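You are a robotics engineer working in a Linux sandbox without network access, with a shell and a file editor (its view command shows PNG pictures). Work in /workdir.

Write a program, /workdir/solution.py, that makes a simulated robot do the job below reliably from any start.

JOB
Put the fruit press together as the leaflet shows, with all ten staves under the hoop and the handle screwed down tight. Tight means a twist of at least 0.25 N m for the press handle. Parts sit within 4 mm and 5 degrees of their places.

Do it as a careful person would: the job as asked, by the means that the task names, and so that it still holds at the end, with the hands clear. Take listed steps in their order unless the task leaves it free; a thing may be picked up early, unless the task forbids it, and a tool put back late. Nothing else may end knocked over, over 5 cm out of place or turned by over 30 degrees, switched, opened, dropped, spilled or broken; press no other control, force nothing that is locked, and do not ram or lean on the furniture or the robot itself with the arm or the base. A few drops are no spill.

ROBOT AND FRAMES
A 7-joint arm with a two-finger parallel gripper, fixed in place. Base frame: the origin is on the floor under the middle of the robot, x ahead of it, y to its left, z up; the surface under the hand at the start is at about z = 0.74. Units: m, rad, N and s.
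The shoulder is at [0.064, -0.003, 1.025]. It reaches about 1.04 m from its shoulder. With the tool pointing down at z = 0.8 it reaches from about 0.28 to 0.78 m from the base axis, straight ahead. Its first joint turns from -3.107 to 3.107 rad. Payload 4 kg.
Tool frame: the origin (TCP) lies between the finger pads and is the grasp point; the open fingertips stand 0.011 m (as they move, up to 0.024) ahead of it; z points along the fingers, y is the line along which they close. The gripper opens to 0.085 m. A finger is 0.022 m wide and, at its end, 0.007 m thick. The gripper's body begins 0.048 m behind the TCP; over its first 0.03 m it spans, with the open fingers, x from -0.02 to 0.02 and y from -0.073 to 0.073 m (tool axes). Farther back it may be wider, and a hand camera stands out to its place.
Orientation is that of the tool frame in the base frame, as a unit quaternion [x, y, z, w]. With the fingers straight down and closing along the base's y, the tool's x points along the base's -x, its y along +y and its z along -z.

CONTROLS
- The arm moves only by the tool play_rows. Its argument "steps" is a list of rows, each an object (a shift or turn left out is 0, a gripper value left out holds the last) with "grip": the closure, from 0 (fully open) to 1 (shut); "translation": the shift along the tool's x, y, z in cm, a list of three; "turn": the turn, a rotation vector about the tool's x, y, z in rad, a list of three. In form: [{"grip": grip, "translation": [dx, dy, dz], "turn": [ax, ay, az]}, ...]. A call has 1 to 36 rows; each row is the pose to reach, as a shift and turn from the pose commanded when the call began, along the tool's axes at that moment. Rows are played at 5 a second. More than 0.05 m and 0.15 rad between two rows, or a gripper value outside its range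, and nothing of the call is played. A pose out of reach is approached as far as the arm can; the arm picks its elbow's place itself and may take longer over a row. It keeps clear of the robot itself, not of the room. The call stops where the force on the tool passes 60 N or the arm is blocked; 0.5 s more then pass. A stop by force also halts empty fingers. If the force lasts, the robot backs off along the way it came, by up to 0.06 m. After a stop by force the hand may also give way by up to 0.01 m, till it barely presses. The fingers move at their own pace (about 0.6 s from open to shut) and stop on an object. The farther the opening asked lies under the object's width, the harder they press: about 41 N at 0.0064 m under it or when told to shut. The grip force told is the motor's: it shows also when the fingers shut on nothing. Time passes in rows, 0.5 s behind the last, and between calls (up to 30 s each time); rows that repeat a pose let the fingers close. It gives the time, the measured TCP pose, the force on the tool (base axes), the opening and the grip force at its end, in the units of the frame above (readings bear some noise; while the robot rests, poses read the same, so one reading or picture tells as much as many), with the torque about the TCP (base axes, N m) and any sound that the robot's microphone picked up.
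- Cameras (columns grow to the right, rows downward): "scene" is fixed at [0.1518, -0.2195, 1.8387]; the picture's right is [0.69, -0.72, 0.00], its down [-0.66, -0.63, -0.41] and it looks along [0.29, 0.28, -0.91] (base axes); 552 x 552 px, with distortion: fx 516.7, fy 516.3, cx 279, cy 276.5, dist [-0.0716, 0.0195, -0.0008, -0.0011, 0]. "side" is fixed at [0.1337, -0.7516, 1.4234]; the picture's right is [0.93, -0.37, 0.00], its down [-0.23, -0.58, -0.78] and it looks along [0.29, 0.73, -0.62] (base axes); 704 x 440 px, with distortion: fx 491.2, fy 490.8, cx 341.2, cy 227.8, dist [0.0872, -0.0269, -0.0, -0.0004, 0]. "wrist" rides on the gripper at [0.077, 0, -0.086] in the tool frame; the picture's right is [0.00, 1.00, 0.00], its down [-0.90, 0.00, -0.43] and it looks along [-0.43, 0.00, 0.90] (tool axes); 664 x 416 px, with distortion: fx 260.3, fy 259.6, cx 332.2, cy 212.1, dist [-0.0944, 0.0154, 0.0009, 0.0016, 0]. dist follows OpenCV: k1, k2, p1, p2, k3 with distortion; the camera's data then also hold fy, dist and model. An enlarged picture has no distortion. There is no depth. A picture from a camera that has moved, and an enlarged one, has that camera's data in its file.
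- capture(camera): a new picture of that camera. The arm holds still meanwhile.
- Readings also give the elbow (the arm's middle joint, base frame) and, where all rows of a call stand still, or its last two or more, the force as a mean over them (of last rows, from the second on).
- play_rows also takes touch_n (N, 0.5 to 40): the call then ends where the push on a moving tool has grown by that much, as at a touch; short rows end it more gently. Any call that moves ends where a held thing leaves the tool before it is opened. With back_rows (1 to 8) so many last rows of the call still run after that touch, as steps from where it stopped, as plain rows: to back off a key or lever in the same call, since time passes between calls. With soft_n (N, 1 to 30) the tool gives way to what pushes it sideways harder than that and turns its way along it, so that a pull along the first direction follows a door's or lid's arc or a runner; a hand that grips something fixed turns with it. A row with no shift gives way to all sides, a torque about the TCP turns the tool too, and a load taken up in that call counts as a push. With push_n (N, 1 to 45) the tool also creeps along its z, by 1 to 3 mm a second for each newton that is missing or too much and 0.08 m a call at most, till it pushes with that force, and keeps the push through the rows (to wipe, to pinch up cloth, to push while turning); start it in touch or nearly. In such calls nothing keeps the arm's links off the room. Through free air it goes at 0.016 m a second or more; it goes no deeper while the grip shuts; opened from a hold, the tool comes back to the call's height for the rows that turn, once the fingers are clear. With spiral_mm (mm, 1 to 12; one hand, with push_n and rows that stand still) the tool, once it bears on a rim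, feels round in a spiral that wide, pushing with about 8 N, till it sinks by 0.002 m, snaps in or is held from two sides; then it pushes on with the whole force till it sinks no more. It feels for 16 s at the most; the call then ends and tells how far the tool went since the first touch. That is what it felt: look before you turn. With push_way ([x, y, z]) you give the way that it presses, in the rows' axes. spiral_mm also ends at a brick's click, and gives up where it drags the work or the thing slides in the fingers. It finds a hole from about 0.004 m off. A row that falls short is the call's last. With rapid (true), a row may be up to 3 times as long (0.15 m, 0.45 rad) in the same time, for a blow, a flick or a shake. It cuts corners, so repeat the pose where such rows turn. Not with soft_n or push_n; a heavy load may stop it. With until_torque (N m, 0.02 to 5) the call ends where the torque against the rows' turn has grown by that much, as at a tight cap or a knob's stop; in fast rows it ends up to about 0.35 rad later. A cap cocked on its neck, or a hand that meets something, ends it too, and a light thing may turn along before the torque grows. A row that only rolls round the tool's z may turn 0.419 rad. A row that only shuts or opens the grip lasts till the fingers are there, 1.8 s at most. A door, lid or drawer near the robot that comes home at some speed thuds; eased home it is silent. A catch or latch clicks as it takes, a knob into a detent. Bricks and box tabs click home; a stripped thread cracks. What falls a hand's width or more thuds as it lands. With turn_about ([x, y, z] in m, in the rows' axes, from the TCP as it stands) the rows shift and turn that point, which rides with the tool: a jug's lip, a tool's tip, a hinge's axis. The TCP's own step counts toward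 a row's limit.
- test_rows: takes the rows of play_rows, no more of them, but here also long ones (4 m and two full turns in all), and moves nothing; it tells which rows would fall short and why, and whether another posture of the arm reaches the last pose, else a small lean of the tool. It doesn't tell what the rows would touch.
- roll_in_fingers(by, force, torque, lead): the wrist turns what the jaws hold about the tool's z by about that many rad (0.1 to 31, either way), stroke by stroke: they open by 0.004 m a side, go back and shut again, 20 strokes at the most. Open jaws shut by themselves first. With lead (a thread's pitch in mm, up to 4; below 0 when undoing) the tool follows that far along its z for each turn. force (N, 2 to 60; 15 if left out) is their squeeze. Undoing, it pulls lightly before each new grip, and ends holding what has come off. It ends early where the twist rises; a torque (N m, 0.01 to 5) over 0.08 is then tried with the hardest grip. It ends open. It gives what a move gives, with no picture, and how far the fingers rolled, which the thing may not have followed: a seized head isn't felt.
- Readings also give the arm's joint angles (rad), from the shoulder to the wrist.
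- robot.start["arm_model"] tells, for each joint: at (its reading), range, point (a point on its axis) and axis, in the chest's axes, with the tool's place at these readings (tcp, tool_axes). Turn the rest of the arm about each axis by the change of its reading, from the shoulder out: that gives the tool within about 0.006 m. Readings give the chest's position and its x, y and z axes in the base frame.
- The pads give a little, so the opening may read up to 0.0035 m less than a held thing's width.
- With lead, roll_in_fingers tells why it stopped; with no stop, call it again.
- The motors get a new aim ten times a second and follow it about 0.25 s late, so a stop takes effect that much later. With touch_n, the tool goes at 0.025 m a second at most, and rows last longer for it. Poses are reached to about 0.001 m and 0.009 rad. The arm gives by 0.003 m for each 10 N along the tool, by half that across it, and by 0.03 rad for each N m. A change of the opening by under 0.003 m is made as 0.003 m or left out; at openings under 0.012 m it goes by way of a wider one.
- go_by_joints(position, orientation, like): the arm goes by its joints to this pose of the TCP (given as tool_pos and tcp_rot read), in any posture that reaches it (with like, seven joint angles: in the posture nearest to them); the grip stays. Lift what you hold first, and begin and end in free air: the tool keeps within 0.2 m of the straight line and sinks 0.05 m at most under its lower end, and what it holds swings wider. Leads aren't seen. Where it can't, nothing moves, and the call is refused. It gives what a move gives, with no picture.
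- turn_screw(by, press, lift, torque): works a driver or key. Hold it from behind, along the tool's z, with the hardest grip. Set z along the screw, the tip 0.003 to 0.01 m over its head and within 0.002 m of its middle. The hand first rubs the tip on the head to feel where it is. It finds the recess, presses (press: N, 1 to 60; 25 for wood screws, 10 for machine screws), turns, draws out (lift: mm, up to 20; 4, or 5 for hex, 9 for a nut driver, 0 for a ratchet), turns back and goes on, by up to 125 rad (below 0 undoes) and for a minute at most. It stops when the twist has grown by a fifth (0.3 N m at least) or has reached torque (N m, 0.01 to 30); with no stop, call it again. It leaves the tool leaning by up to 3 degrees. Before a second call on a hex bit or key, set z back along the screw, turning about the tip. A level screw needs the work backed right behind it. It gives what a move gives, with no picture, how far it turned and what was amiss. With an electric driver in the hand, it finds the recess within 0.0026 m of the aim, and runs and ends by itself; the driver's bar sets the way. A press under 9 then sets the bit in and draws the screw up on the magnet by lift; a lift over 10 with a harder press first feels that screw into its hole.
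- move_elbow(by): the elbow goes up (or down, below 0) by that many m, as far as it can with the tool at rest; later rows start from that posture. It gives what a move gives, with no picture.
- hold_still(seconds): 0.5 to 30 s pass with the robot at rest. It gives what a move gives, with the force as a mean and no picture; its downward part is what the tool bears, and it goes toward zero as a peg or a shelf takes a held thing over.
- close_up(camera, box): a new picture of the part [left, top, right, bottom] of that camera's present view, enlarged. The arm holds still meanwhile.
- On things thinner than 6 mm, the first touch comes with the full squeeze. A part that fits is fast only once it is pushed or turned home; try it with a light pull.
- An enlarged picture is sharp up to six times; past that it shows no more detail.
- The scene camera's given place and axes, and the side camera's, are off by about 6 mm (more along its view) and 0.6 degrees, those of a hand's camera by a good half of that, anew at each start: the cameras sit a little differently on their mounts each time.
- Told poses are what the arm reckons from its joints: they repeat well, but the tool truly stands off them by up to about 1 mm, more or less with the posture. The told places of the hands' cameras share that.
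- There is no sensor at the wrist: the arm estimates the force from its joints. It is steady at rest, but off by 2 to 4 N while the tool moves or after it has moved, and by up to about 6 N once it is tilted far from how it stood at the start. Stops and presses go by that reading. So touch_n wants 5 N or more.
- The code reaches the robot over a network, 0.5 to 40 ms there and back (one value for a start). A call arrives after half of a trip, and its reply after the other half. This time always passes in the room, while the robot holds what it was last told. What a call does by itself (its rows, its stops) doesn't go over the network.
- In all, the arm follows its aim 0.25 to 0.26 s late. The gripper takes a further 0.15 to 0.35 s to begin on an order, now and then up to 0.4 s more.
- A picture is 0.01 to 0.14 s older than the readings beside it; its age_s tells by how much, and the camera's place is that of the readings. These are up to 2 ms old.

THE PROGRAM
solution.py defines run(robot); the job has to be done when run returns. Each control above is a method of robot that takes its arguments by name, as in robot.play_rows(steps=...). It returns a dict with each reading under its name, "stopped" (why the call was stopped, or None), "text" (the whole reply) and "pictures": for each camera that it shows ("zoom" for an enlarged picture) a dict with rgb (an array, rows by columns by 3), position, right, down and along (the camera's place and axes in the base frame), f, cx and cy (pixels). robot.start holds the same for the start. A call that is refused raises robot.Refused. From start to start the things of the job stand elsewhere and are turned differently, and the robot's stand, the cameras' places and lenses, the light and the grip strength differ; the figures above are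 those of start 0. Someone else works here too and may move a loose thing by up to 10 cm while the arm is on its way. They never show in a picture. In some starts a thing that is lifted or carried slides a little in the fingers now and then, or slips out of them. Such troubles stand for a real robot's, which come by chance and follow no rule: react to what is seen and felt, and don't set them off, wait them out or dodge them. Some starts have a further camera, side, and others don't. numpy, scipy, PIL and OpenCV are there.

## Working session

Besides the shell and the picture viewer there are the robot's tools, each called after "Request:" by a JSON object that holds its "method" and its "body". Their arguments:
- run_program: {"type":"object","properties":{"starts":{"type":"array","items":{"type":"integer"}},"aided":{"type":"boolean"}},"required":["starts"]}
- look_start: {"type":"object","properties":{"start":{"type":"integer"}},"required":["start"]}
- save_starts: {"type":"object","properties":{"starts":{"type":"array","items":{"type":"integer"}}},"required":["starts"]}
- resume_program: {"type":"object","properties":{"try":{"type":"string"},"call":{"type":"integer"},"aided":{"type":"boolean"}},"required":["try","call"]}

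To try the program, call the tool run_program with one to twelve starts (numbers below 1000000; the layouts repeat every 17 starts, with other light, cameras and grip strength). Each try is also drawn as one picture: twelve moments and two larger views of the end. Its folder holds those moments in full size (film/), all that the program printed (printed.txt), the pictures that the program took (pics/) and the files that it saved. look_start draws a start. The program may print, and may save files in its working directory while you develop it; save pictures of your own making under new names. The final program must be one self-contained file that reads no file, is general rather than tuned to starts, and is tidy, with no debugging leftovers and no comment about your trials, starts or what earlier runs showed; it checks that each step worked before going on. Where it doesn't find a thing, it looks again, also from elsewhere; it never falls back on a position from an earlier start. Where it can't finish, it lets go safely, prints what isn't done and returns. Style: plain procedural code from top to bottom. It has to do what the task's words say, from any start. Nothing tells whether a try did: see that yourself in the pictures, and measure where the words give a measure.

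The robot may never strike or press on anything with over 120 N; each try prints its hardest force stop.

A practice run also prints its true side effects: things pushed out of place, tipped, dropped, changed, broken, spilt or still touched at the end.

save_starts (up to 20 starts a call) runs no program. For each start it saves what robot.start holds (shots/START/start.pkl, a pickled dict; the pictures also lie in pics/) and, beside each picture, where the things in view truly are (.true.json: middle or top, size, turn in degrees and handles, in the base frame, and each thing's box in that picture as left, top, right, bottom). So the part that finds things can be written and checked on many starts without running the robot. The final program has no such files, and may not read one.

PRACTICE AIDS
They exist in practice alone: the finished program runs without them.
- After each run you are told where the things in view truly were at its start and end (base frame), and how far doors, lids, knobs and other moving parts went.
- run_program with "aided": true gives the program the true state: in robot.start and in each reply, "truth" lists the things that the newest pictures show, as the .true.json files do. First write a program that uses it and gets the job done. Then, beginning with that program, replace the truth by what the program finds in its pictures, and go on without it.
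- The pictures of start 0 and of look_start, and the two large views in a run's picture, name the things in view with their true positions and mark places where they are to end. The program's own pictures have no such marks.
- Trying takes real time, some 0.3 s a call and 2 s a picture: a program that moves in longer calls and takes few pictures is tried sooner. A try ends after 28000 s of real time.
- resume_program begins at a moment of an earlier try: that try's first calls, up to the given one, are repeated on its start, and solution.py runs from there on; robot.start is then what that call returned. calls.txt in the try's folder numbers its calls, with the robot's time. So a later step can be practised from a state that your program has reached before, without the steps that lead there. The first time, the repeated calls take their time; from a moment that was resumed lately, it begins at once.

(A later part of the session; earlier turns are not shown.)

```bash
cd /workdir/dev && ls -la . src && wc -l src/* && cat build.py && cat lib.py
```

```text
.:
total 54576
drwxr-xr-x 5 agent agent     4096 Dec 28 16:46 .
drwxr-xr-x 7 agent agent     4096 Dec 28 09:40 ..
-rw-r--r-- 1 agent agent      775 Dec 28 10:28 begin.py
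-rw-r--r-- 1 agent agent      480 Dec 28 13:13 build.py
-rw-r--r-- 1 agent agent      284 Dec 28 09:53 cal5.pkl
-rw-r--r-- 1 agent agent    60833 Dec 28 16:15 case_016_start102_284.pkl
-rw-r--r-- 1 agent agent    78898 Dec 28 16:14 case_016_start103_230.pkl
-rw-r--r-- 1 agent agent    59745 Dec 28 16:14 case_016_start107_600.pkl
-rw-r--r-- 1 agent agent    59727 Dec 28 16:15 case_016_start107_933.pkl
-rw-r--r-- 1 agent agent      462 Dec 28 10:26 cmp.py
-rwxr-xr-x 1 agent agent      151 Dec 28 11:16 d.sh
-rw-r--r-- 1 agent agent      964 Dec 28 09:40 e1.py
-rw-r--r-- 1 agent agent     1988 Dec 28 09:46 e2.py
-rw-r--r-- 1 agent agent      605 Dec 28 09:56 e3.py
-rw-r--r-- 1 agent agent      632 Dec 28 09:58 e4.py
-rw-r--r-- 1 agent agent     1264 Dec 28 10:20 e5.py
-rw-r--r-- 1 agent agent      718 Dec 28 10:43 e6.py
-rw-r--r-- 1 agent agent      357 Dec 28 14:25 ed.py
-rw-r--r-- 1 agent agent     3575 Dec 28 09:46 explib.py
-rw-r--r-- 1 agent agent     2832 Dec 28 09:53 fit0.py
-rw-r--r-- 1 agent agent     2483 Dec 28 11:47 h1.py
-rw-r--r-- 1 agent agent     1484 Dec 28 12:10 h2.py
-rw-r--r-- 1 agent agent     1441 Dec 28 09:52 hand.py
-rw-r--r-- 1 agent agent      980 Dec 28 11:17 held.py
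-rw-r--r-- 1 agent agent     2093 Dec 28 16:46 hook.py
-rw-r--r-- 1 agent agent     1875 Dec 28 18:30 inject.py
-rw-r--r-- 1 agent agent     5891 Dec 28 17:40 lib.py
-rw-r--r-- 1 agent agent     1271 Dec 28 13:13 lint.py
-rw-r--r-- 1 agent agent 55404937 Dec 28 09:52 log5.pkl
-rw-r--r-- 1 agent agent     1499 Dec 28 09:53 m1.py
-rw-r--r-- 1 agent agent      522 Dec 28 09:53 m2.py
-rw-r--r-- 1 agent agent     2058 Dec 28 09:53 m3.py
-rw-r--r-- 1 agent agent     1160 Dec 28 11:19 mkres.py
-rw-r--r-- 1 agent agent      609 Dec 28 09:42 mont.py
-rw-r--r-- 1 agent agent    24196 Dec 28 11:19 res.py
drwxr-xr-x 2 agent agent     4096 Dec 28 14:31 src
drwxr-xr-x 2 agent agent     4096 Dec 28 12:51 src_v1
drwxr-xr-x 2 agent agent     4096 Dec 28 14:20 src_v2
-rw-r--r-- 1 agent agent    43294 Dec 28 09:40 truth.pkl
-rw-r--r-- 1 agent agent     1661 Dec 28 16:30 x1.py

src:
total 100
drwxr-xr-x 2 agent agent  4096 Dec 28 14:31 .
drwxr-xr-x 5 agent agent  4096 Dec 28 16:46 ..
-rw-r--r-- 1 agent agent  2901 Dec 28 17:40 10_head.py
-rw-r--r-- 1 agent agent  6284 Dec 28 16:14 20_motion.py
-rw-r--r-- 1 agent agent  8188 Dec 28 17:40 30_shapes.py
-rw-r--r-- 1 agent agent  9517 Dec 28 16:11 40_vision.py
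-rw-r--r-- 1 agent agent 13212 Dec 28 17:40 50_survey.py
-rw-r--r-- 1 agent agent  9193 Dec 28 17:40 55_fallen.py
-rw-r--r-- 1 agent agent 10820 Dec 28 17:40 60_plan.py
-rw-r--r-- 1 agent agent 13172 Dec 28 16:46 70_act.py
-rw-r--r-- 1 agent agent  2046 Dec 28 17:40 90_main.py
   97 src/10_head.py
  134 src/20_motion.py
  174 src/30_shapes.py
  184 src/40_vision.py
  260 src/50_survey.py
  173 src/55_fallen.py
  198 src/60_plan.py
  266 src/70_act.py
   47 src/90_main.py
 1533 total
import sys,glob,re
# build.py [final | extra files...]
s=''.join(open(f).read() for f in sorted(glob.glob('/workdir/dev/src/*.py')))
if sys.argv[1:]==['final']:
    s=''.join(l for l in s.splitlines(True) if not l.lstrip().startswith(('dbg(','dbg_')))
    s=s.rstrip()+'\n'
else:
    s+=''.join(open(f).read() for f in sys.argv[1:])+open('/workdir/dev/hook.py').read()
open('/workdir/solution.py','w').write(s); compile(s,'solution.py','exec'); print(len(s.splitlines()),'lines')
import glob,pickle,json,os,time
for _f in sorted(glob.glob('/workdir/dev/src/*.py')): exec(compile(open(_f).read(),_f,'exec'))
np.set_printoptions(precision=4,suppress=True,linewidth=200)
def dbg(*a): print(*a)
TRUTH=pickle.load(open('/workdir/dev/truth.pkl','rb'))
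def load_views(d,sel=None,fmin=0):
    """views of a run folder, by call number"""
    st,L=pickle.load(open(d+'/log.pkl','rb')); V={}
    for f,n in zip(sorted(glob.glob(d+'/pics/*zoom.png'),key=lambda f:int(os.path.basename(f).split('_')[0])),[i+1 for i,l in enumerate(L) if l[0]=='close_up']):
        if sel is not None and n not in sel: continue
        j=json.load(open(f[:-3]+'json'))
        if j['f']<fmin: continue
        j['rgb']=cv2.imread(f)[:,:,::-1]; note([l[2] for l in L[:n] if 'tool_pos' in l[2]][-1]); V[n]=make_view(j)
    return V
def survey_views(k): return list(load_views(glob.glob(f'/workdir/runs/00[78]_start{k}')[0],fmin=350).values())
def overlay(v,things,g=0.7,sc=1.0):
    im=(255*(v.rgb[:,:,::-1]/255.)**g).astype(np.uint8); im=cv2.resize(im,None,fx=sc,fy=sc,interpolation=cv2.INTER_CUBIC)
    for t in things:
        for u in (project(v,visible_edges(v,t)[0])+0.5)*sc-0.5: cv2.circle(im,(int(u[0]*16),int(u[1]*16)),14,(255,0,255),-1,cv2.LINE_AA,4)
    return im
def tile(ims,cols,out='/tmp/a.png'):
    H=max(i.shape[0] for i in ims);W=max(i.shape[1] for i in ims); M=np.zeros((-(-len(ims)//cols)*H,cols*W,3),np.uint8)
    for k,i in enumerate(ims): M[k//cols*H:k//cols*H+i.shape[0],k%cols*W:k%cols*W+i.shape[1]]=i
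    cv2.imwrite(out,M)
state.held=None; state.mount=np.zeros(6); state.table=0.74; state.things=[]
NAMES={'oak stave':STAVE,'drain plate':PLATE,'pressing disc':DISC,'pressure block':BLOCK,'basket hoop':HOOP,'thrust collar':COLLAR}
SHAPES={s.name:s for s in (PAN,STAVE,PLATE,DISC,BLOCK,HOOP,COLLAR,HANDLE,RACK)}
def load_world(d):
    W=pickle.load(open(d+'/world.pkl','rb')); state.mount=W['mount']; state.white=W['white']; state.clutter=W['clutter']
    state.things=[make_thing(SHAPES[n],p,a) for n,p,a in W['things']]; state.pan=state.things[0]; state.pan.placed=True; state.table=state.pan.position[2]
def dbg_state(*a): pass
def load_state(d,e):
    state.mount=e['mount']; state.white=e['white']; state.things=[make_thing(SHAPES[n],p,a) for n,p,a,_ in e['things']]
    for t,x in zip(state.things,e['things']): t.placed=x[3]
    state.pan=state.things[0]; state.table=state.pan.position[2]
    return load_views(d,[e['call']])[e['call']],state.things[e['index']]
def topmap(sc=1.0):
    im=np.full((780,520,3),255,np.uint8)
    def px(p): return tuple(((p[:2]-MAP_CORNER)/CELL).astype(int))
    for p in state.clutter: cv2.circle(im,px(p),1,(0,0,255) if p[2]>0.78 else (0,160,255),-1)
    for t in state.things:
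        for p in to_world(t,t.shape.hull): cv2.circle(im,px(p),0,(0,0,0),-1)
    return cv2.resize(im[::-1],None,fx=sc,fy=sc)
def load_w(f):
    W=pickle.load(open(f,'rb')); state.mount=W['mount']; state.white=W['white']; state.clutter=W['clutter']; state.spout=W.get('spout',0.0)
    state.things=[make_thing(SHAPES[e[0]],e[1],e[2]) for e in W['things']]; state.pan=state.things[0]; state.table=state.pan.position[2]
    for t,e in zip(state.things,W['things']): t.placed=e[3] if len(e)>3 else t.shape is PAN
    state.spread=Delaunay(W['spread'] if 'spread' in W else np.vstack([to_world(t,t.shape.hull)[:,:2] for t in state.things]))
state.chance=np.random.default_rng(0); state.doubt=0; state.visited=[]; state.misses=0; state.foreign=np.zeros((0,3))
def dbg_scene(): pass
def pic_files(d):
    st,L=pickle.load(open(d+'/log.pkl','rb')); F={}
    key=lambda f:int(os.path.basename(f).split('_')[0])
    for kind,name in (('zoom','close_up'),('scene','capture')):
        fs=sorted(glob.glob(d+'/pics/*_%s.png'%kind),key=key); ns=[i+1 for i,l in enumerate(L) if l[0]==name]
        if kind=='scene': fs=fs[len(fs)-len(ns):]
        F.update(zip(ns,fs))
    return F
def lab(im,t):
    im=im.copy(); cv2.putText(im,str(t),(3,14),0,0.5,(0,255,255),1); return im
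def worlds(d): return sorted(int(re.findall(r'world_(\d+)',f)[0]) for f in glob.glob(d+'/world_*.pkl'))
def survey_before(d,call):
    st,L=pickle.load(open(d+'/log.pkl','rb'))
    ns=[i+1 for i,l in enumerate(L[:call]) if l[0]=='close_up' and l[1]['box'] in ([0,0,378,237],[285,0,664,237])][-16:]
    return list(load_views(d,ns).values())
def first_rack(d):
    W=pickle.load(open(d+'/world_%d.pkl'%worlds(d)[0],'rb')); c=W['clutter']; return c[abs(c[:,2]-W['things'][0][1][2]-0.024)<1e-6]
import re
def crop(v,p,things=(),h=70,sc=2):
    u=project(v,np.array(p))
    if not in_picture(v,u): return None
    h2=int(h*v.focal/457); s2=sc*h/h2
    im=overlay(v,things,sc=s2); im=cv2.copyMakeBorder(im,h*sc,h*sc,h*sc,h*sc,0); u=(u*s2).astype(int)
    return im[u[1]:u[1]+2*h*sc,u[0]:u[0]+2*h*sc]
def crops(V,p,things=(),n=5,**k):
    V=sorted(V,key=lambda v:norm(project(v,np.array(p))-np.array(v.rgb.shape[1::-1])/2))
    c=[x for x in (crop(v,p,things,**k) for v in V) if x is not None]
    return (c+[c[0]*0]*n)[:n]
_LOGS={}
def logof(d):
    if d not in _LOGS: _LOGS[d]=pickle.load(open(d+'/log.pkl','rb'))[1]
    return _LOGS[d]
def truth_at(d,call):
    L=logof(d); ns=[i for i,l in enumerate(L[:call]) if l[0]=='close_up' and l[1]['box'] in ([0,0,378,237],[285,0,664,237])][-16:]; T=[]
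    for i in ns[::-1]:
        for e in L[i][2].get('truth') or []:
            if e['name'] in NAMES and all(norm(np.array(e['centre'])-x['centre'])>0.004 for x in T): T.append(e)
    return T
def fallen_truth(d,call):
    out=[]
    for e in truth_at(d,call):
        c=np.array(e['centre']); sh=NAMES[e['name']]; r=norm((c-state.pan.position)[:2]); tilt=min(e['tilt'],180-e['tilt']) if sh.reversible else e['tilt']
        if tilt<5 and (e['foot_top_z'][0]<0.743 or r<0.004 or sh is STAVE and abs(r-0.066)<0.003 and abs(c[2]-0.83)<0.003): continue
        out.append((sh,c,e['tilt']))
    return out
```

```bash
cd /workdir/dev && cat src/10_head* src/20_motion*
```

```text
"""Puts the fruit press together, guided by the camera on the hand.

Order, as on the leaflet: drain plate, pressing disc, two blocks, ten staves,
hoop, collar, handle. Lengths are in metres and angles in radians.
"""
from contextlib import suppress
from functools import partial
from itertools import combinations, filterfalse, islice, product
from types import SimpleNamespace

import cv2
import numpy as np
from scipy.ndimage import binary_dilation, maximum_filter1d
from scipy.spatial import Delaunay, cKDTree
from scipy.spatial.transform import Rotation

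UP = np.array([0.0, 0.0, 1.0])
UPSIDE_DOWN = np.diag([1.0, -1.0, -1.0])

# The arm and the hand.
SHOULDER = np.array([0.06, 0.0, 1.025])
UPPER_ARM, FOREARM, WRIST_TO_TCP = 0.4208, 0.3144, 0.3096
REACH_MIN, REACH_MAX, MOST_WRIST_BEND = 0.255, 0.726, 1.9
FULL_OPENING = 0.085
PALM = 0.048
FAST, SLOW = 0.04, 0.012

# The pan, with heights above the table.
PAN_FLOOR, SPINDLE_TOP, POCKET_RADIUS, POCKET_DEPTH = 0.059, 0.179, 0.066, 0.016
THREAD_START = 0.009

# The handle has to take 0.25 N m; the margin covers the noise of the torque reading.
GOAL_TORQUE = 0.5
MOST_SETBACKS = 12

# Colours as log(red / green), log(green / blue) and log(green) against the table's: least and most.
WOOD = np.array([[0.00, 0.12, -1.2], [0.45, 0.55, 0.9]])
BRASS = np.array([[-0.05, 0.42, -1.4], [0.40, 1.60, 0.9]])
RED = np.array([[0.50, -0.30, -2.5], [2.50, 0.50, 0.3]])
GREEN = np.array([[-2.0, -0.05, -2.5], [-0.20, 0.80, 0.2]])
BLACK = np.array([[-0.15, -0.30, -2.5], [0.10, 0.05, -0.6]])
STEEL = np.array([[-0.12, -0.30, -0.9], [0.05, -0.03, 1.2]])

state = SimpleNamespace()


class Trouble(Exception):
    """A step did not go as it should."""


# ---------------------------------------------------------------- geometry

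def wrap(angle, period=2 * np.pi):
    return (angle + period / 2) % period - period / 2


def turn(vector):
    return Rotation.from_rotvec(vector).as_matrix()


def turn_vector(matrix):
    return Rotation.from_matrix(matrix).as_rotvec()


def heading(angle):
    return np.stack([np.cos(angle), np.sin(angle), np.zeros_like(angle, float)], -1)


def bearing(vector):
    return np.arctan2(vector[1], vector[0])


def norm(vectors):
    return np.linalg.norm(vectors, axis=-1)


def unit(vectors):
    return vectors / np.maximum(norm(vectors), 1e-12)[..., None]


def swing(start, end):
    """The rotation vector that takes one unit vector to another by the shortest way."""
    axis = np.cross(start, end)
    return unit(axis) * np.arctan2(norm(axis), start @ end)


def hand_axes(yaw, pitch=0.0):
    """Fingers down, camera towards yaw; a positive pitch points the fingers that way too."""
    axes = np.column_stack([heading(yaw), -heading(yaw + np.pi / 2), -UP])
    return axes @ turn([0.0, pitch, 0.0])


def yaw_and_lean(axes):
    lean = swing(-UP, axes[:, 2])
    return bearing(turn(-lean) @ axes[:, 0]), lean


# ------------------------------------------------------------------ motion

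def wrist_offset(position, axes):
    return position - WRIST_TO_TCP * axes[:, 2] - SHOULDER


def posture(position, axes):
    """The joint angles, near enough, that give this pose with the elbow up."""
    wrist = wrist_offset(position, axes)
    span = np.clip(norm(wrist), 0.12, UPPER_ARM + FOREARM - 1e-4)
    elbow = np.arccos((span ** 2 - UPPER_ARM ** 2 - FOREARM ** 2) / (2 * UPPER_ARM * FOREARM))
    shoulder = (np.arctan2(norm(wrist[:2]), wrist[2])
                - np.arctan2(FOREARM * np.sin(elbow), UPPER_ARM + FOREARM * np.cos(elbow)))
    local = (turn(UP * bearing(wrist)) @ turn([0.0, shoulder + elbow, 0.0])).T @ axes
    return np.array([bearing(wrist), shoulder, 0.0, elbow, -bearing(local[:, 2]),
                     np.arccos(np.clip(local[2, 2], -1, 1)), np.arctan2(local[2, 1], local[2, 0])])


def reachable(position, axes):
    joints = posture(position, axes)
    return (REACH_MIN <= norm(wrist_offset(position, axes)) <= REACH_MAX
            and abs(joints[4]) < 1.3 and 0.25 < joints[5] < MOST_WRIST_BEND and abs(joints[6]) < 2.8)


def lean_into_reach(position, axes):
    """Leans a pose about the TCP, just as far as the arm needs."""
    for _ in range(300):
        wrist = wrist_offset(position, axes)
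        too_far = norm(wrist) > REACH_MAX or posture(position, axes)[5] > MOST_WRIST_BEND
        if not too_far and norm(wrist) >= REACH_MIN:
            break
        axes = turn(unit(np.cross(axes[:, 2], wrist)) * (0.004 if too_far else -0.004)) @ axes
    return position, axes


def note(reply):
    state.reply = reply
    state.position = np.array(reply["tool_pos"])
    state.axes = Rotation.from_quat(reply["tcp_rot"]).as_matrix()
    state.opening = reply["width"]
    if state.held:
        state.held.position = to_world(state, state.grip.position)
        state.held.axes = state.axes @ state.grip.axes
    return reply


def leg(start, goal, step):
    """Poses along an arc round the shoulder, turning the way round that the last joint allows.

    Start and goal are (position, axes, angle of the last joint).
    """
    ends = []
    for position, axes, joint in (start, goal):
        yaw, lean = yaw_and_lean(axes)
        about, offset = bearing(wrist_offset(position, axes)) + joint, position - SHOULDER
        ends.append(np.r_[bearing(offset), norm(offset[:2]), offset[2], about + wrap(yaw - about), lean])
    change = ends[1] - ends[0]
    length = norm(change[:3] * [max(ends[0][1], ends[1][1]), 1, 1])
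    count = int(max(length / step, np.hypot(change[3], norm(change[4:])) / 0.135)) + 1
    poses = [ends[0] + change * (k + 1) / count for k in range(count)]
    return [(SHOULDER + pose[1] * heading(pose[0]) + pose[2] * UP, turn(pose[4:]) @ hand_axes(pose[3]))
            for pose in poses]


def play(poses, opening=None, **options):
    """Plays poses as rows; False if the arm stopped before the last."""
    for first in range(0, len(poses), 20):
        rows = [{"translation": (100 * state.axes.T @ (position - state.position)).tolist(),
                 "turn": turn_vector(state.axes.T @ axes).tolist()}
                for position, axes in poses[first:first + 20]]
        if opening is not None:
            rows[0]["grip"] = float(np.clip(1 - opening / FULL_OPENING, 0, 1))
        reply = note(state.robot.play_rows(steps=rows, **options))
        if state.held and abs(state.opening - state.width) > 0.003:
            raise Trouble(f"the {state.held.shape.name} has slipped from the grip")
        position, axes = poses[first + len(rows) - 1]
        if (reply["stopped"] or norm(position - state.position) > 0.012
                or norm(turn_vector(axes @ state.axes.T)) > 0.06):
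            return False
    return True


def move(*stations, opening=None, **options):
    """Moves through stations (position, axes, length of a row); False if stopped on the way."""
    poses, last = [], (state.position, state.axes, state.reply["joint angles"][6])
    for position, axes, step in stations:
        position, axes = lean_into_reach(position, axes)
        nearby = norm((position - last[0])[:2]) < 0.03 and norm(turn_vector(axes @ last[1].T)) < 0.2
        goal = (position, axes, last[2] if nearby else posture(position, axes)[6])
        poses += [lean_into_reach(*pose) for pose in leg(last, goal, step)]
        last = goal
    return play(poses, opening, **options)


def set_opening(opening):
    note(state.robot.play_rows(steps=[{"grip": float(np.clip(1 - opening / FULL_OPENING, 0, 1))}]))


def raise_elbow():
    """Brings the arm back to its plain posture if the elbow has wandered off to a side."""
    if abs(state.reply["joint angles"][2]) < 1.2 or state.held or state.position[2] < state.table + 0.3:
        return
    try:
        note(state.robot.go_by_joints(position=state.position.tolist(),
                                      orientation=Rotation.from_matrix(state.axes).as_quat().tolist(),
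                                      like=posture(state.position, state.axes).tolist()))
    except state.robot.Refused:
        pass


def rise(height, opening=None):
    """Goes straight up until the TCP is so high above the table."""
    lift = max(state.table + height - state.position[2], 0.0)
    if not move((state.position + lift * UP, state.axes, 0.025), opening=opening):
        raise Trouble("the hand was stopped on its way up")


def travel(position, axes, opening=None):
    """Goes to a pose by way of the free air above the press, and keeps back from the leaflet."""
    level = state.table + SPINDLE_TOP + (0.125 if state.held and state.held.shape is STAVE else 0.07)
    for _ in range(3):
        stations = []
        for end, end_axes in ((state.position, state.axes), (position, axes)):
            high = np.r_[end[:2], max(end[2], level)]
            back = max(norm((high - SHOULDER)[:2]) - 0.62, 0.0) * heading(bearing(high - SHOULDER))
            stations.append([(end, end_axes, 0.025), (high, end_axes, FAST), (high - back, end_axes, FAST)])
        if move(*stations[0][1:], *stations[1][::-1], opening=opening):
            raise_elbow()
            return
        if state.reply["stopped"]:
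            break
    raise Trouble("the arm was stopped on its way")
```

```bash
cd /workdir/dev && cat src/30_* src/40_*
```

```text
# ------------------------------------------------------------------ shapes
# A shape's origin is the middle of its underside. Its edges are rows of a point and a direction.

def line(start, end, spacing=0.003):
    start, end = np.array(start), np.array(end)
    count = max(6, round(norm(end - start) / spacing))
    shares = (np.arange(count)[:, None] + 0.5) / count
    return np.c_[start + shares * (end - start), np.tile(unit(end - start), (count, 1))]


def outline(corners):
    return np.vstack([line(corners[k - 1], corners[k]) for k in range(len(corners))])


def rectangle(half_x, half_y, height, middle=0.0):
    return np.array([[middle + i * half_x, j * half_y, height] for i, j in ((1, 1), (1, -1), (-1, -1), (-1, 1))])


def circle(radius, height):
    angles = np.linspace(0, 2 * np.pi, int(20 + 900 * radius), endpoint=False)
    return np.array([np.r_[radius * heading(a) + height * UP, heading(a + np.pi / 2)] for a in angles])


def make_shape(name, tint, face, rings=(), boxes=(), edges=(), period=0.0, count=1, reversible=False,
               bevel=0.001, countersink=0.0):
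    """Rings are (bore, radius, bottom, top), boxes (half x, half y, bottom, top).

    The face is the height at which the shape shows best from above, and the
    period is the turn after which it looks the same again (0 if it is round).
    A reversible shape is the same upside down.
    """
    edges, hull = list(edges), []
    for radius in sorted({ring[1] for ring in rings}):
        bottom, *_, top = (height for ring in rings if ring[1] == radius for height in ring[2:])
        edges += [circle(radius, bottom or bevel), circle(radius, top - bevel)]
        hull += [circle(radius, height) for height in np.arange(top, bottom, -0.008)]
    height = max(solid[3] for solid in (*rings, *boxes))
    if rings and rings[-1][0]:
        edges += [circle(rings[-1][0] + countersink, height), circle(rings[0][0], countersink)]
    hull = np.vstack(edges + hull)[:, :3]
    shape = SimpleNamespace(name=name, tint=tint, face=face, rings=rings, boxes=boxes, edges=np.vstack(edges),
                            period=period, count=count, reversible=reversible, bevel=bevel, height=height,
                            radius=norm(hull[:, :2]).max())
    points = np.random.default_rng(0).uniform(hull.min(0), hull.max(0), (4000, 3))
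    shape.core = points[inside(shape, points)][:200]
    shape.hull = np.vstack([hull, shape.core])
    return shape


def inside(shape, points):
    x, y, z = np.moveaxis(points, -1, 0)
    off_axis, within = np.hypot(x, y), np.zeros(x.shape, bool)
    for bore, radius, bottom, top in shape.rings:
        within |= (off_axis >= bore) & (off_axis < radius) & (z > max(bottom, shape.bevel)) & (z < top - shape.bevel)
    for half_x, half_y, bottom, top in shape.boxes:
        within |= (abs(x) < half_x) & (abs(y) < half_y) & (z > bottom) & (z < top)
    return within


def lever_arms(shape):
    """How far a shape reaches out from each of its axes through its middle."""
    return np.hypot(shape.radius, np.array([1, 1, 0]) * shape.height / 2)


def stave_shape():
    foot, ankle = rectangle(0.004, 0.014, 0.0), rectangle(0.006, 0.016, 0.003)
    neck, top = rectangle(0.006, 0.016, 0.092), rectangle(0.004, 0.014, 0.095)
    edges = [outline(corners) for corners in (foot, ankle, neck, top)]
    edges += [line(low, high, 0.005) for low, high in zip(ankle, neck)]
    return make_shape("stave", WOOD, 0.093, edges=edges, period=np.pi, count=10, reversible=True,
                      boxes=[(0.006, 0.016, 0.003, 0.092), (0.004, 0.014, 0.0, 0.095)])


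def pan_shape():
    edges = [circle(0.0959, 0.064), circle(0.0912, 0.064)]
    for k in range(10):
        pocket = rectangle(0.0064, 0.0164, PAN_FLOOR, POCKET_RADIUS)
        edges.append(outline(pocket @ turn(UP * k * np.pi / 5).T))
    return make_shape("pan", GREEN, 0.0595, edges=edges, period=np.pi / 5,
                      rings=[(0.0, 0.006, PAN_FLOOR, SPINDLE_TOP)], boxes=[(0.042, 0.042, 0.0, PAN_FLOOR)])


def handle_shape():
    edges = [line([i * 0.02, y, 0.013], [i * 0.05, y, 0.013]) for i in (-1, 1) for y in (-0.0055, 0.0055)]
    return make_shape("handle", RED, 0.015, edges=edges, period=np.pi, reversible=True,
                      rings=[(0.0064, 0.016, 0.0, 0.026)], boxes=[(0.066, 0.004, 0.009, 0.017)])


def rack_shape():
    edges = [outline(rectangle(0.025, 0.112, height)) for height in (0.0, 0.024)]
    edges += [line([x, -0.112, 0.024], [x, 0.112, 0.024]) for x in (-0.0165, 0.0165)]
    edges += [line([-0.0165, y + side, 0.024], [0.0165, y + side, 0.024])
              for y in 0.048 * np.arange(-2, 3) for side in (-0.0065, 0.0065)]
    return make_shape("rack", WOOD, 0.0235, edges=edges, period=np.pi, count=2, boxes=[(0.025, 0.112, 0.0, 0.0235)])


PAN, STAVE, HANDLE, RACK = pan_shape(), stave_shape(), handle_shape(), rack_shape()
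PLATE = make_shape("drain plate", STEEL, 0.003, [(0.0067, 0.056, 0.0, 0.004), (0.0067, 0.015, 0.004, 0.018)],
                   bevel=0.0003)
DISC = make_shape("pressing disc", WOOD, 0.015, [(0.0067, 0.056, 0.0, 0.016), (0.0067, 0.02, 0.016, 0.028)])
BLOCK = make_shape("block", WOOD, 0.023, [(0.0067, 0.026, 0.0, 0.024)], count=2, reversible=True,
                   bevel=0.0015, countersink=0.0019)
HOOP = make_shape("hoop", BLACK, 0.018, [(0.075, 0.079, 0.0, 0.014), (0.065, 0.079, 0.014, 0.019)], bevel=0.0003)
COLLAR = make_shape("collar", BRASS, 0.011, [(0.0066, 0.016, 0.0, 0.012)], reversible=True, countersink=0.0014)
ASSEMBLY = (PLATE, DISC, BLOCK, STAVE, HOOP, COLLAR, HANDLE)
SEARCH_ORDER = (RACK, HOOP, DISC, PLATE, HANDLE, BLOCK, COLLAR, STAVE)


def hand_boxes(opening):
    """The room that the hand takes, as the low and high corners of boxes in (x, |y|, z) of the tool."""
    half, tip = opening / 2, fingertip(opening)
    return np.array([[[-0.011, half, tip - 0.02], [0.011, half + 0.008, tip]],
                     [[-0.011, half, tip - 0.036], [0.011, half + 0.02, tip - 0.02]],
                     [[-0.02, half, tip - 0.06], [0.02, half + 0.034, tip - 0.036]],
                     [[-0.02, 0.0, -0.1], [0.02, 0.074, -PALM]],
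                     [[-0.038, 0.0, -0.14], [0.038, 0.038, -0.082]],
                     [[-0.06, 0.0, -0.11], [0.0, 0.018, -0.075]],
                     [[0.065, 0.0, -0.14], [0.1, 0.022, -0.078]],
                     [[-0.047, 0.0, -0.38], [0.047, 0.047, -0.13]],
                     [[0.0, 0.0, -0.165], [0.08, 0.047, -0.13]]])


def fingertip(opening):
    """How far the fingertips stand ahead of the TCP."""
    return np.sqrt(0.05715 ** 2 - (opening / 2 - 0.0052) ** 2) - 0.0323


def distance_to_boxes(boxes, points):
    """Points are in tool axes; the distance is negative inside a box."""
    folded = np.stack([points[..., 0], abs(points[..., 1]), points[..., 2]], -1)[..., None, :]
    beyond = np.maximum(boxes[:, 0] - folded, folded - boxes[:, 1])
    return (norm(np.maximum(beyond, 0)) + np.minimum(beyond.max(-1), 0)).min(-1)


def make_thing(shape, position, axes):
    return SimpleNamespace(shape=shape, position=np.array(position, float), axes=axes,
                           placed=False, resting=False, quality=0.0)


def middle_of(thing):
    return thing.position + thing.shape.height / 2 * thing.axes[:, 2]


def stands(thing):
    return thing.axes[2, 2] > 0.995 and thing.position[2] < state.table + 0.004


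def right_way_up(thing):
    """The higher end of a reversible thing counts as its top."""
    if thing.shape.reversible and thing.axes[2, 2] < 0:
        thing.position, thing.axes = to_world(thing, thing.shape.height * UP), thing.axes @ UPSIDE_DOWN


def hulls(things):
    return np.vstack([to_world(thing, thing.shape.hull) for thing in things])


def level_distance(cloud, points):
    """How far each point is from the nearest of a cloud, seen from above."""
    return cKDTree(cloud[:, :2]).query(points[..., :2])[0]


def to_world(frame, points):
    return frame.position + points @ frame.axes.T


def to_local(frame, points):
    return (points - frame.position) @ frame.axes


def relative(frame, thing):
    return SimpleNamespace(position=to_local(frame, thing.position), axes=frame.axes.T @ thing.axes)


# ---------------------------------------------------------------- pictures

SIGHT_STEPS = np.r_[0.0008, 0.002, np.arange(0.004, 0.13, 0.004)]


def make_view(picture):
    """A picture with its edges: their strength, and their direction as a doubled angle."""
    image = cv2.GaussianBlur(np.sqrt(picture["rgb"].astype(np.float32) + 4), (0, 0), 0.8)
    slopes = doubled_slopes(image)
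    return SimpleNamespace(
        rgb=picture["rgb"], image=image, slopes=slopes, grain=np.sqrt(np.median(norm(slopes))) + 0.01,
        told=np.array(picture["position"]), focal=picture["f"], centre=np.array([picture["cx"], picture["cy"]]),
        told_axes=np.column_stack([picture["right"], picture["down"], picture["along"]]),
        hand=SimpleNamespace(position=state.position, axes=state.axes), opening=state.opening)


def look(box):
    return make_view(state.robot.close_up(camera="wrist", box=[int(side) for side in box])["pictures"]["zoom"])


def look_at(thing, margin=0.012):
    """An enlarged picture that holds a thing and a margin round it."""
    local = to_local(state.lens, to_local(state, to_world(thing, thing.shape.edges[:, :3])))
    slopes = local[:, :2] / np.maximum(local[:, 2:], 0.01)
    pixels = state.lens.centre + state.lens.focal * slopes / (1 + 0.09 * norm(slopes)[:, None] ** 2)
    pixels = np.clip(pixels, 0, state.lens.size)
    extent = np.ptp(pixels, axis=0) + 2 * margin * state.lens.focal / np.median(local[:, 2])
    size = state.lens.size * np.clip((extent / state.lens.size).max(), 0.25, 1.0)
    corner = np.clip((pixels.min(0) + pixels.max(0) - size) / 2, 0, state.lens.size - size)
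    return look([*corner, *(corner + size)])


def doubled_slopes(image):
    dx, dy = (cv2.Sobel(image, cv2.CV_32F, k, 1 - k, scale=1 / 8) for k in (1, 0))
    return np.dstack([(dx * dx - dy * dy).sum(2), (2 * dx * dy).sum(2)])


def camera_of(view):
    """The true place and axes of the camera, with the error of its mount taken out."""
    return SimpleNamespace(position=view.told + view.told_axes @ state.mount[:3],
                           axes=view.told_axes @ turn(state.mount[3:]))


def project(view, points):
    local = to_local(camera_of(view), points)
    return (view.centre + view.focal * local[..., :2] / np.maximum(local[..., 2:], 1e-3)).astype(np.float32)


def in_picture(view, pixels):
    return ((pixels > 2) & (pixels < np.array(view.rgb.shape[1::-1]) - 3)).all(-1)


def pixels_of(view, points):
    """Which points are in the picture, and their rows and columns."""
    pixels = project(view, points)
    seen = in_picture(view, pixels)
    return seen, *np.rint(pixels[seen, ::-1]).astype(int).T


def visible_edges(view, thing):
    """The points and directions of a thing's edges that nothing known hides from the camera."""
    eye = camera_of(view).position
    edges, local_eye = [thing.shape.edges], to_local(thing, eye)
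    for _, radius, bottom, top in thing.shape.rings:
        if norm(local_eye[:2]) > radius and top - bottom > 0.008:
            for side in (-1, 1):
                flank = radius * heading(bearing(local_eye) + side * np.arccos(radius / norm(local_eye[:2])))
                edges.append(line(flank + bottom * UP, flank + top * UP))
    edges = np.vstack(edges)
    points, ways = to_world(thing, edges[:, :3]), edges[:, 3:] @ thing.axes.T
    shown = in_picture(view, project(view, points))
    points, ways = points[shown], ways[shown]
    if not len(points):
        return points, ways
    sight = points[:, None] + unit(eye - points)[:, None] * SIGHT_STEPS[:, None]
    hidden, spine = inside(thing.shape, to_local(thing, sight)).any(1), sight.mean(0)
    for other in state.things:
        room = lever_arms(other.shape)[0] + 2 * lever_arms(thing.shape)[0]
        if other is not thing and norm(spine - middle_of(other)).min() < room:
            hidden |= inside(other.shape, to_local(other, sight[:, 1:])).any(1)
    if project(view, points)[:, 1].max() > project(view, to_world(view.hand, np.array([0.02, 0.0, 0.03])))[1]:
        sight = points[:, None] + (eye - points)[:, None] * np.linspace(0.0, 0.8, 40)[:, None]
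        hidden |= (distance_to_boxes(hand_boxes(view.opening)[:3], to_local(view.hand, sight)) < 0.001).any(1)
    return points[~hidden], ways[~hidden]


def find_edges(view, thing, reach):
    """Searches the picture across each visible edge point.

    Gives the points, the directions across them, the offsets that were tried,
    a weight for each offset at which an edge lies, and the size of a pixel there.
    """
    points, ways = visible_edges(view, thing)
    if not len(points):
        return None
    rays = points - camera_of(view).position
    across = unit(np.cross(rays, ways))
    offsets = np.linspace(-reach, reach, 2 * round(reach / 0.00012) + 1)
    pixels = project(view, points[:, None] + across[:, None] * offsets[:, None])
    angles = 2 * bearing((project(view, points + 0.002 * ways) - project(view, points)).T)
    slopes = cv2.remap(view.slopes, pixels, None, cv2.INTER_CUBIC)
    strength = np.sqrt(np.maximum(-slopes[..., 0] * np.cos(angles)[:, None]
                                  - slopes[..., 1] * np.sin(angles)[:, None], 0)) / view.grain
    peaks = (strength == maximum_filter1d(strength, 5)) & (strength > 2.0)
    peaks[:, [0, -1]] = False
    return points, across, offsets, peaks * strength / (strength + 5), np.median(norm(rays)) / view.focal


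def motion_rows(points, across, pivot):
    """How far edge points go across their edges for a shift and turn in a pivot's axes."""
    return np.c_[across @ pivot.axes, np.cross(points - pivot.position, across) @ pivot.axes]


def displace(thing, pivot, motion):
    rotation = turn(pivot.axes @ motion[3:])
    thing.position = pivot.position + pivot.axes @ motion[:3] + rotation @ (thing.position - pivot.position)
    thing.axes = rotation @ thing.axes


def search(views, thing, pivot, slack, tolerance):
    """Moves a thing to the best of many poses within the slack (three shifts, three turns)."""
    reach = min(max(slack[:3]) + max(slack[3:]) * 0.05, 0.02) + 2 * tolerance
    motions = np.random.default_rng(0).uniform(-1, 1, (3000, 6)) * slack
    motions[:1000] *= 0.35
    scores = np.zeros(len(motions))
    for found in filter(None, (find_edges(view, thing, reach) for view in views)):
        points, across, offsets, weights, _ = found
        nearness = np.zeros_like(weights)
        for shift in range(-int(tolerance / 0.00006), int(tolerance / 0.00006) + 1):
            fall = np.exp(-0.5 * (shift * 0.00012 / tolerance) ** 2)
            nearness = np.maximum(nearness, np.roll(np.pad(weights, ((0, 0), (0, 40))), shift, 1)[:, :-40] * fall)
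        moves = motion_rows(points, across, pivot) @ motions.T
        columns = np.clip(np.rint((moves + reach) / (offsets[1] - offsets[0])), 0, len(offsets) - 1)
        scores += np.take_along_axis(nearness, columns.astype(int), 1).sum(0)
    displace(thing, pivot, motions[np.argmax(scores)])


def refine(views, thing, pivot, slack, tolerances, mount_slack=0.0):
    """Draws a thing's edges onto those in the pictures; gives the share that meet one."""
    scale = np.r_[slack, np.array([1, 1, 1, 3, 3, 3]) * mount_slack]
    gone = np.zeros(12)
    for tolerance in tolerances:
        rows, misses, trusts, hits = [np.zeros((0, 12))], [[]], [[]], [[]]
        for view in views:
            found = find_edges(view, thing, 3 * tolerance + 0.001)
            if found:
                points, across, offsets, weights, pixel = found
                spread = max(tolerance, 0.7 * pixel)
                weights = weights * np.exp(-0.5 * (offsets / spread) ** 2)
                rows.append(np.c_[motion_rows(points, across, pivot), -motion_rows(points, across, camera_of(view))])
                misses.append(weights ** 2 @ offsets / ((weights ** 2).sum(1) + 1e-30))
                trusts.append(weights.max(1) / spread ** 2)
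                hits.append((weights.max(1) > 0) & (abs(misses[-1]) < 1.5 * spread))
        rows, misses, trusts = np.vstack(rows) * scale, np.concatenate(misses), np.concatenate(trusts)
        step = np.linalg.solve(rows.T * trusts @ rows + np.eye(12), rows.T * trusts @ misses - gone)
        gone += step
        displace(thing, pivot, (step * scale)[:6])
        state.mount = state.mount + (step * scale)[6:]
    return np.concatenate(hits).sum() / max(len(misses), 30)


def level_pivot(thing):
    return SimpleNamespace(position=middle_of(thing), axes=np.eye(3))


def locate(views, thing, shift, spin):
    """Finds a thing that rests within so much shift and spin of where it was thought to be."""
    slack = np.array([shift, shift, 0, 0, 0, spin if thing.shape.period else 0])
    search(views, thing, level_pivot(thing), slack, max(0.0005, shift / 7))
    return refine(views, thing, level_pivot(thing), slack, [0.0008, 0.0005, 0.0004])


def is_at(views, thing, goal):
    """Supposes a thing to be at a place, and tells whether the pictures bear that out."""
    thing.position, thing.axes = goal.position, goal.axes
    slack = np.array([0.002, 0.002, 0.002, 0.02, 0.02, 0.13 if thing.shape is HANDLE else 0.02])
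    search(views, thing, level_pivot(thing), slack, 0.0007)
    quality = refine(views, thing, level_pivot(thing), slack, [0.001, 0.0007, 0.0005, 0.0004])
    miss, thing.position = norm(thing.position - goal.position), goal.position
    dbg('is_at', thing.shape.name, round(quality, 2), round(miss * 1000, 1))
    thing.axes = goal.axes
    return quality > 0.78 and miss < 0.005
```

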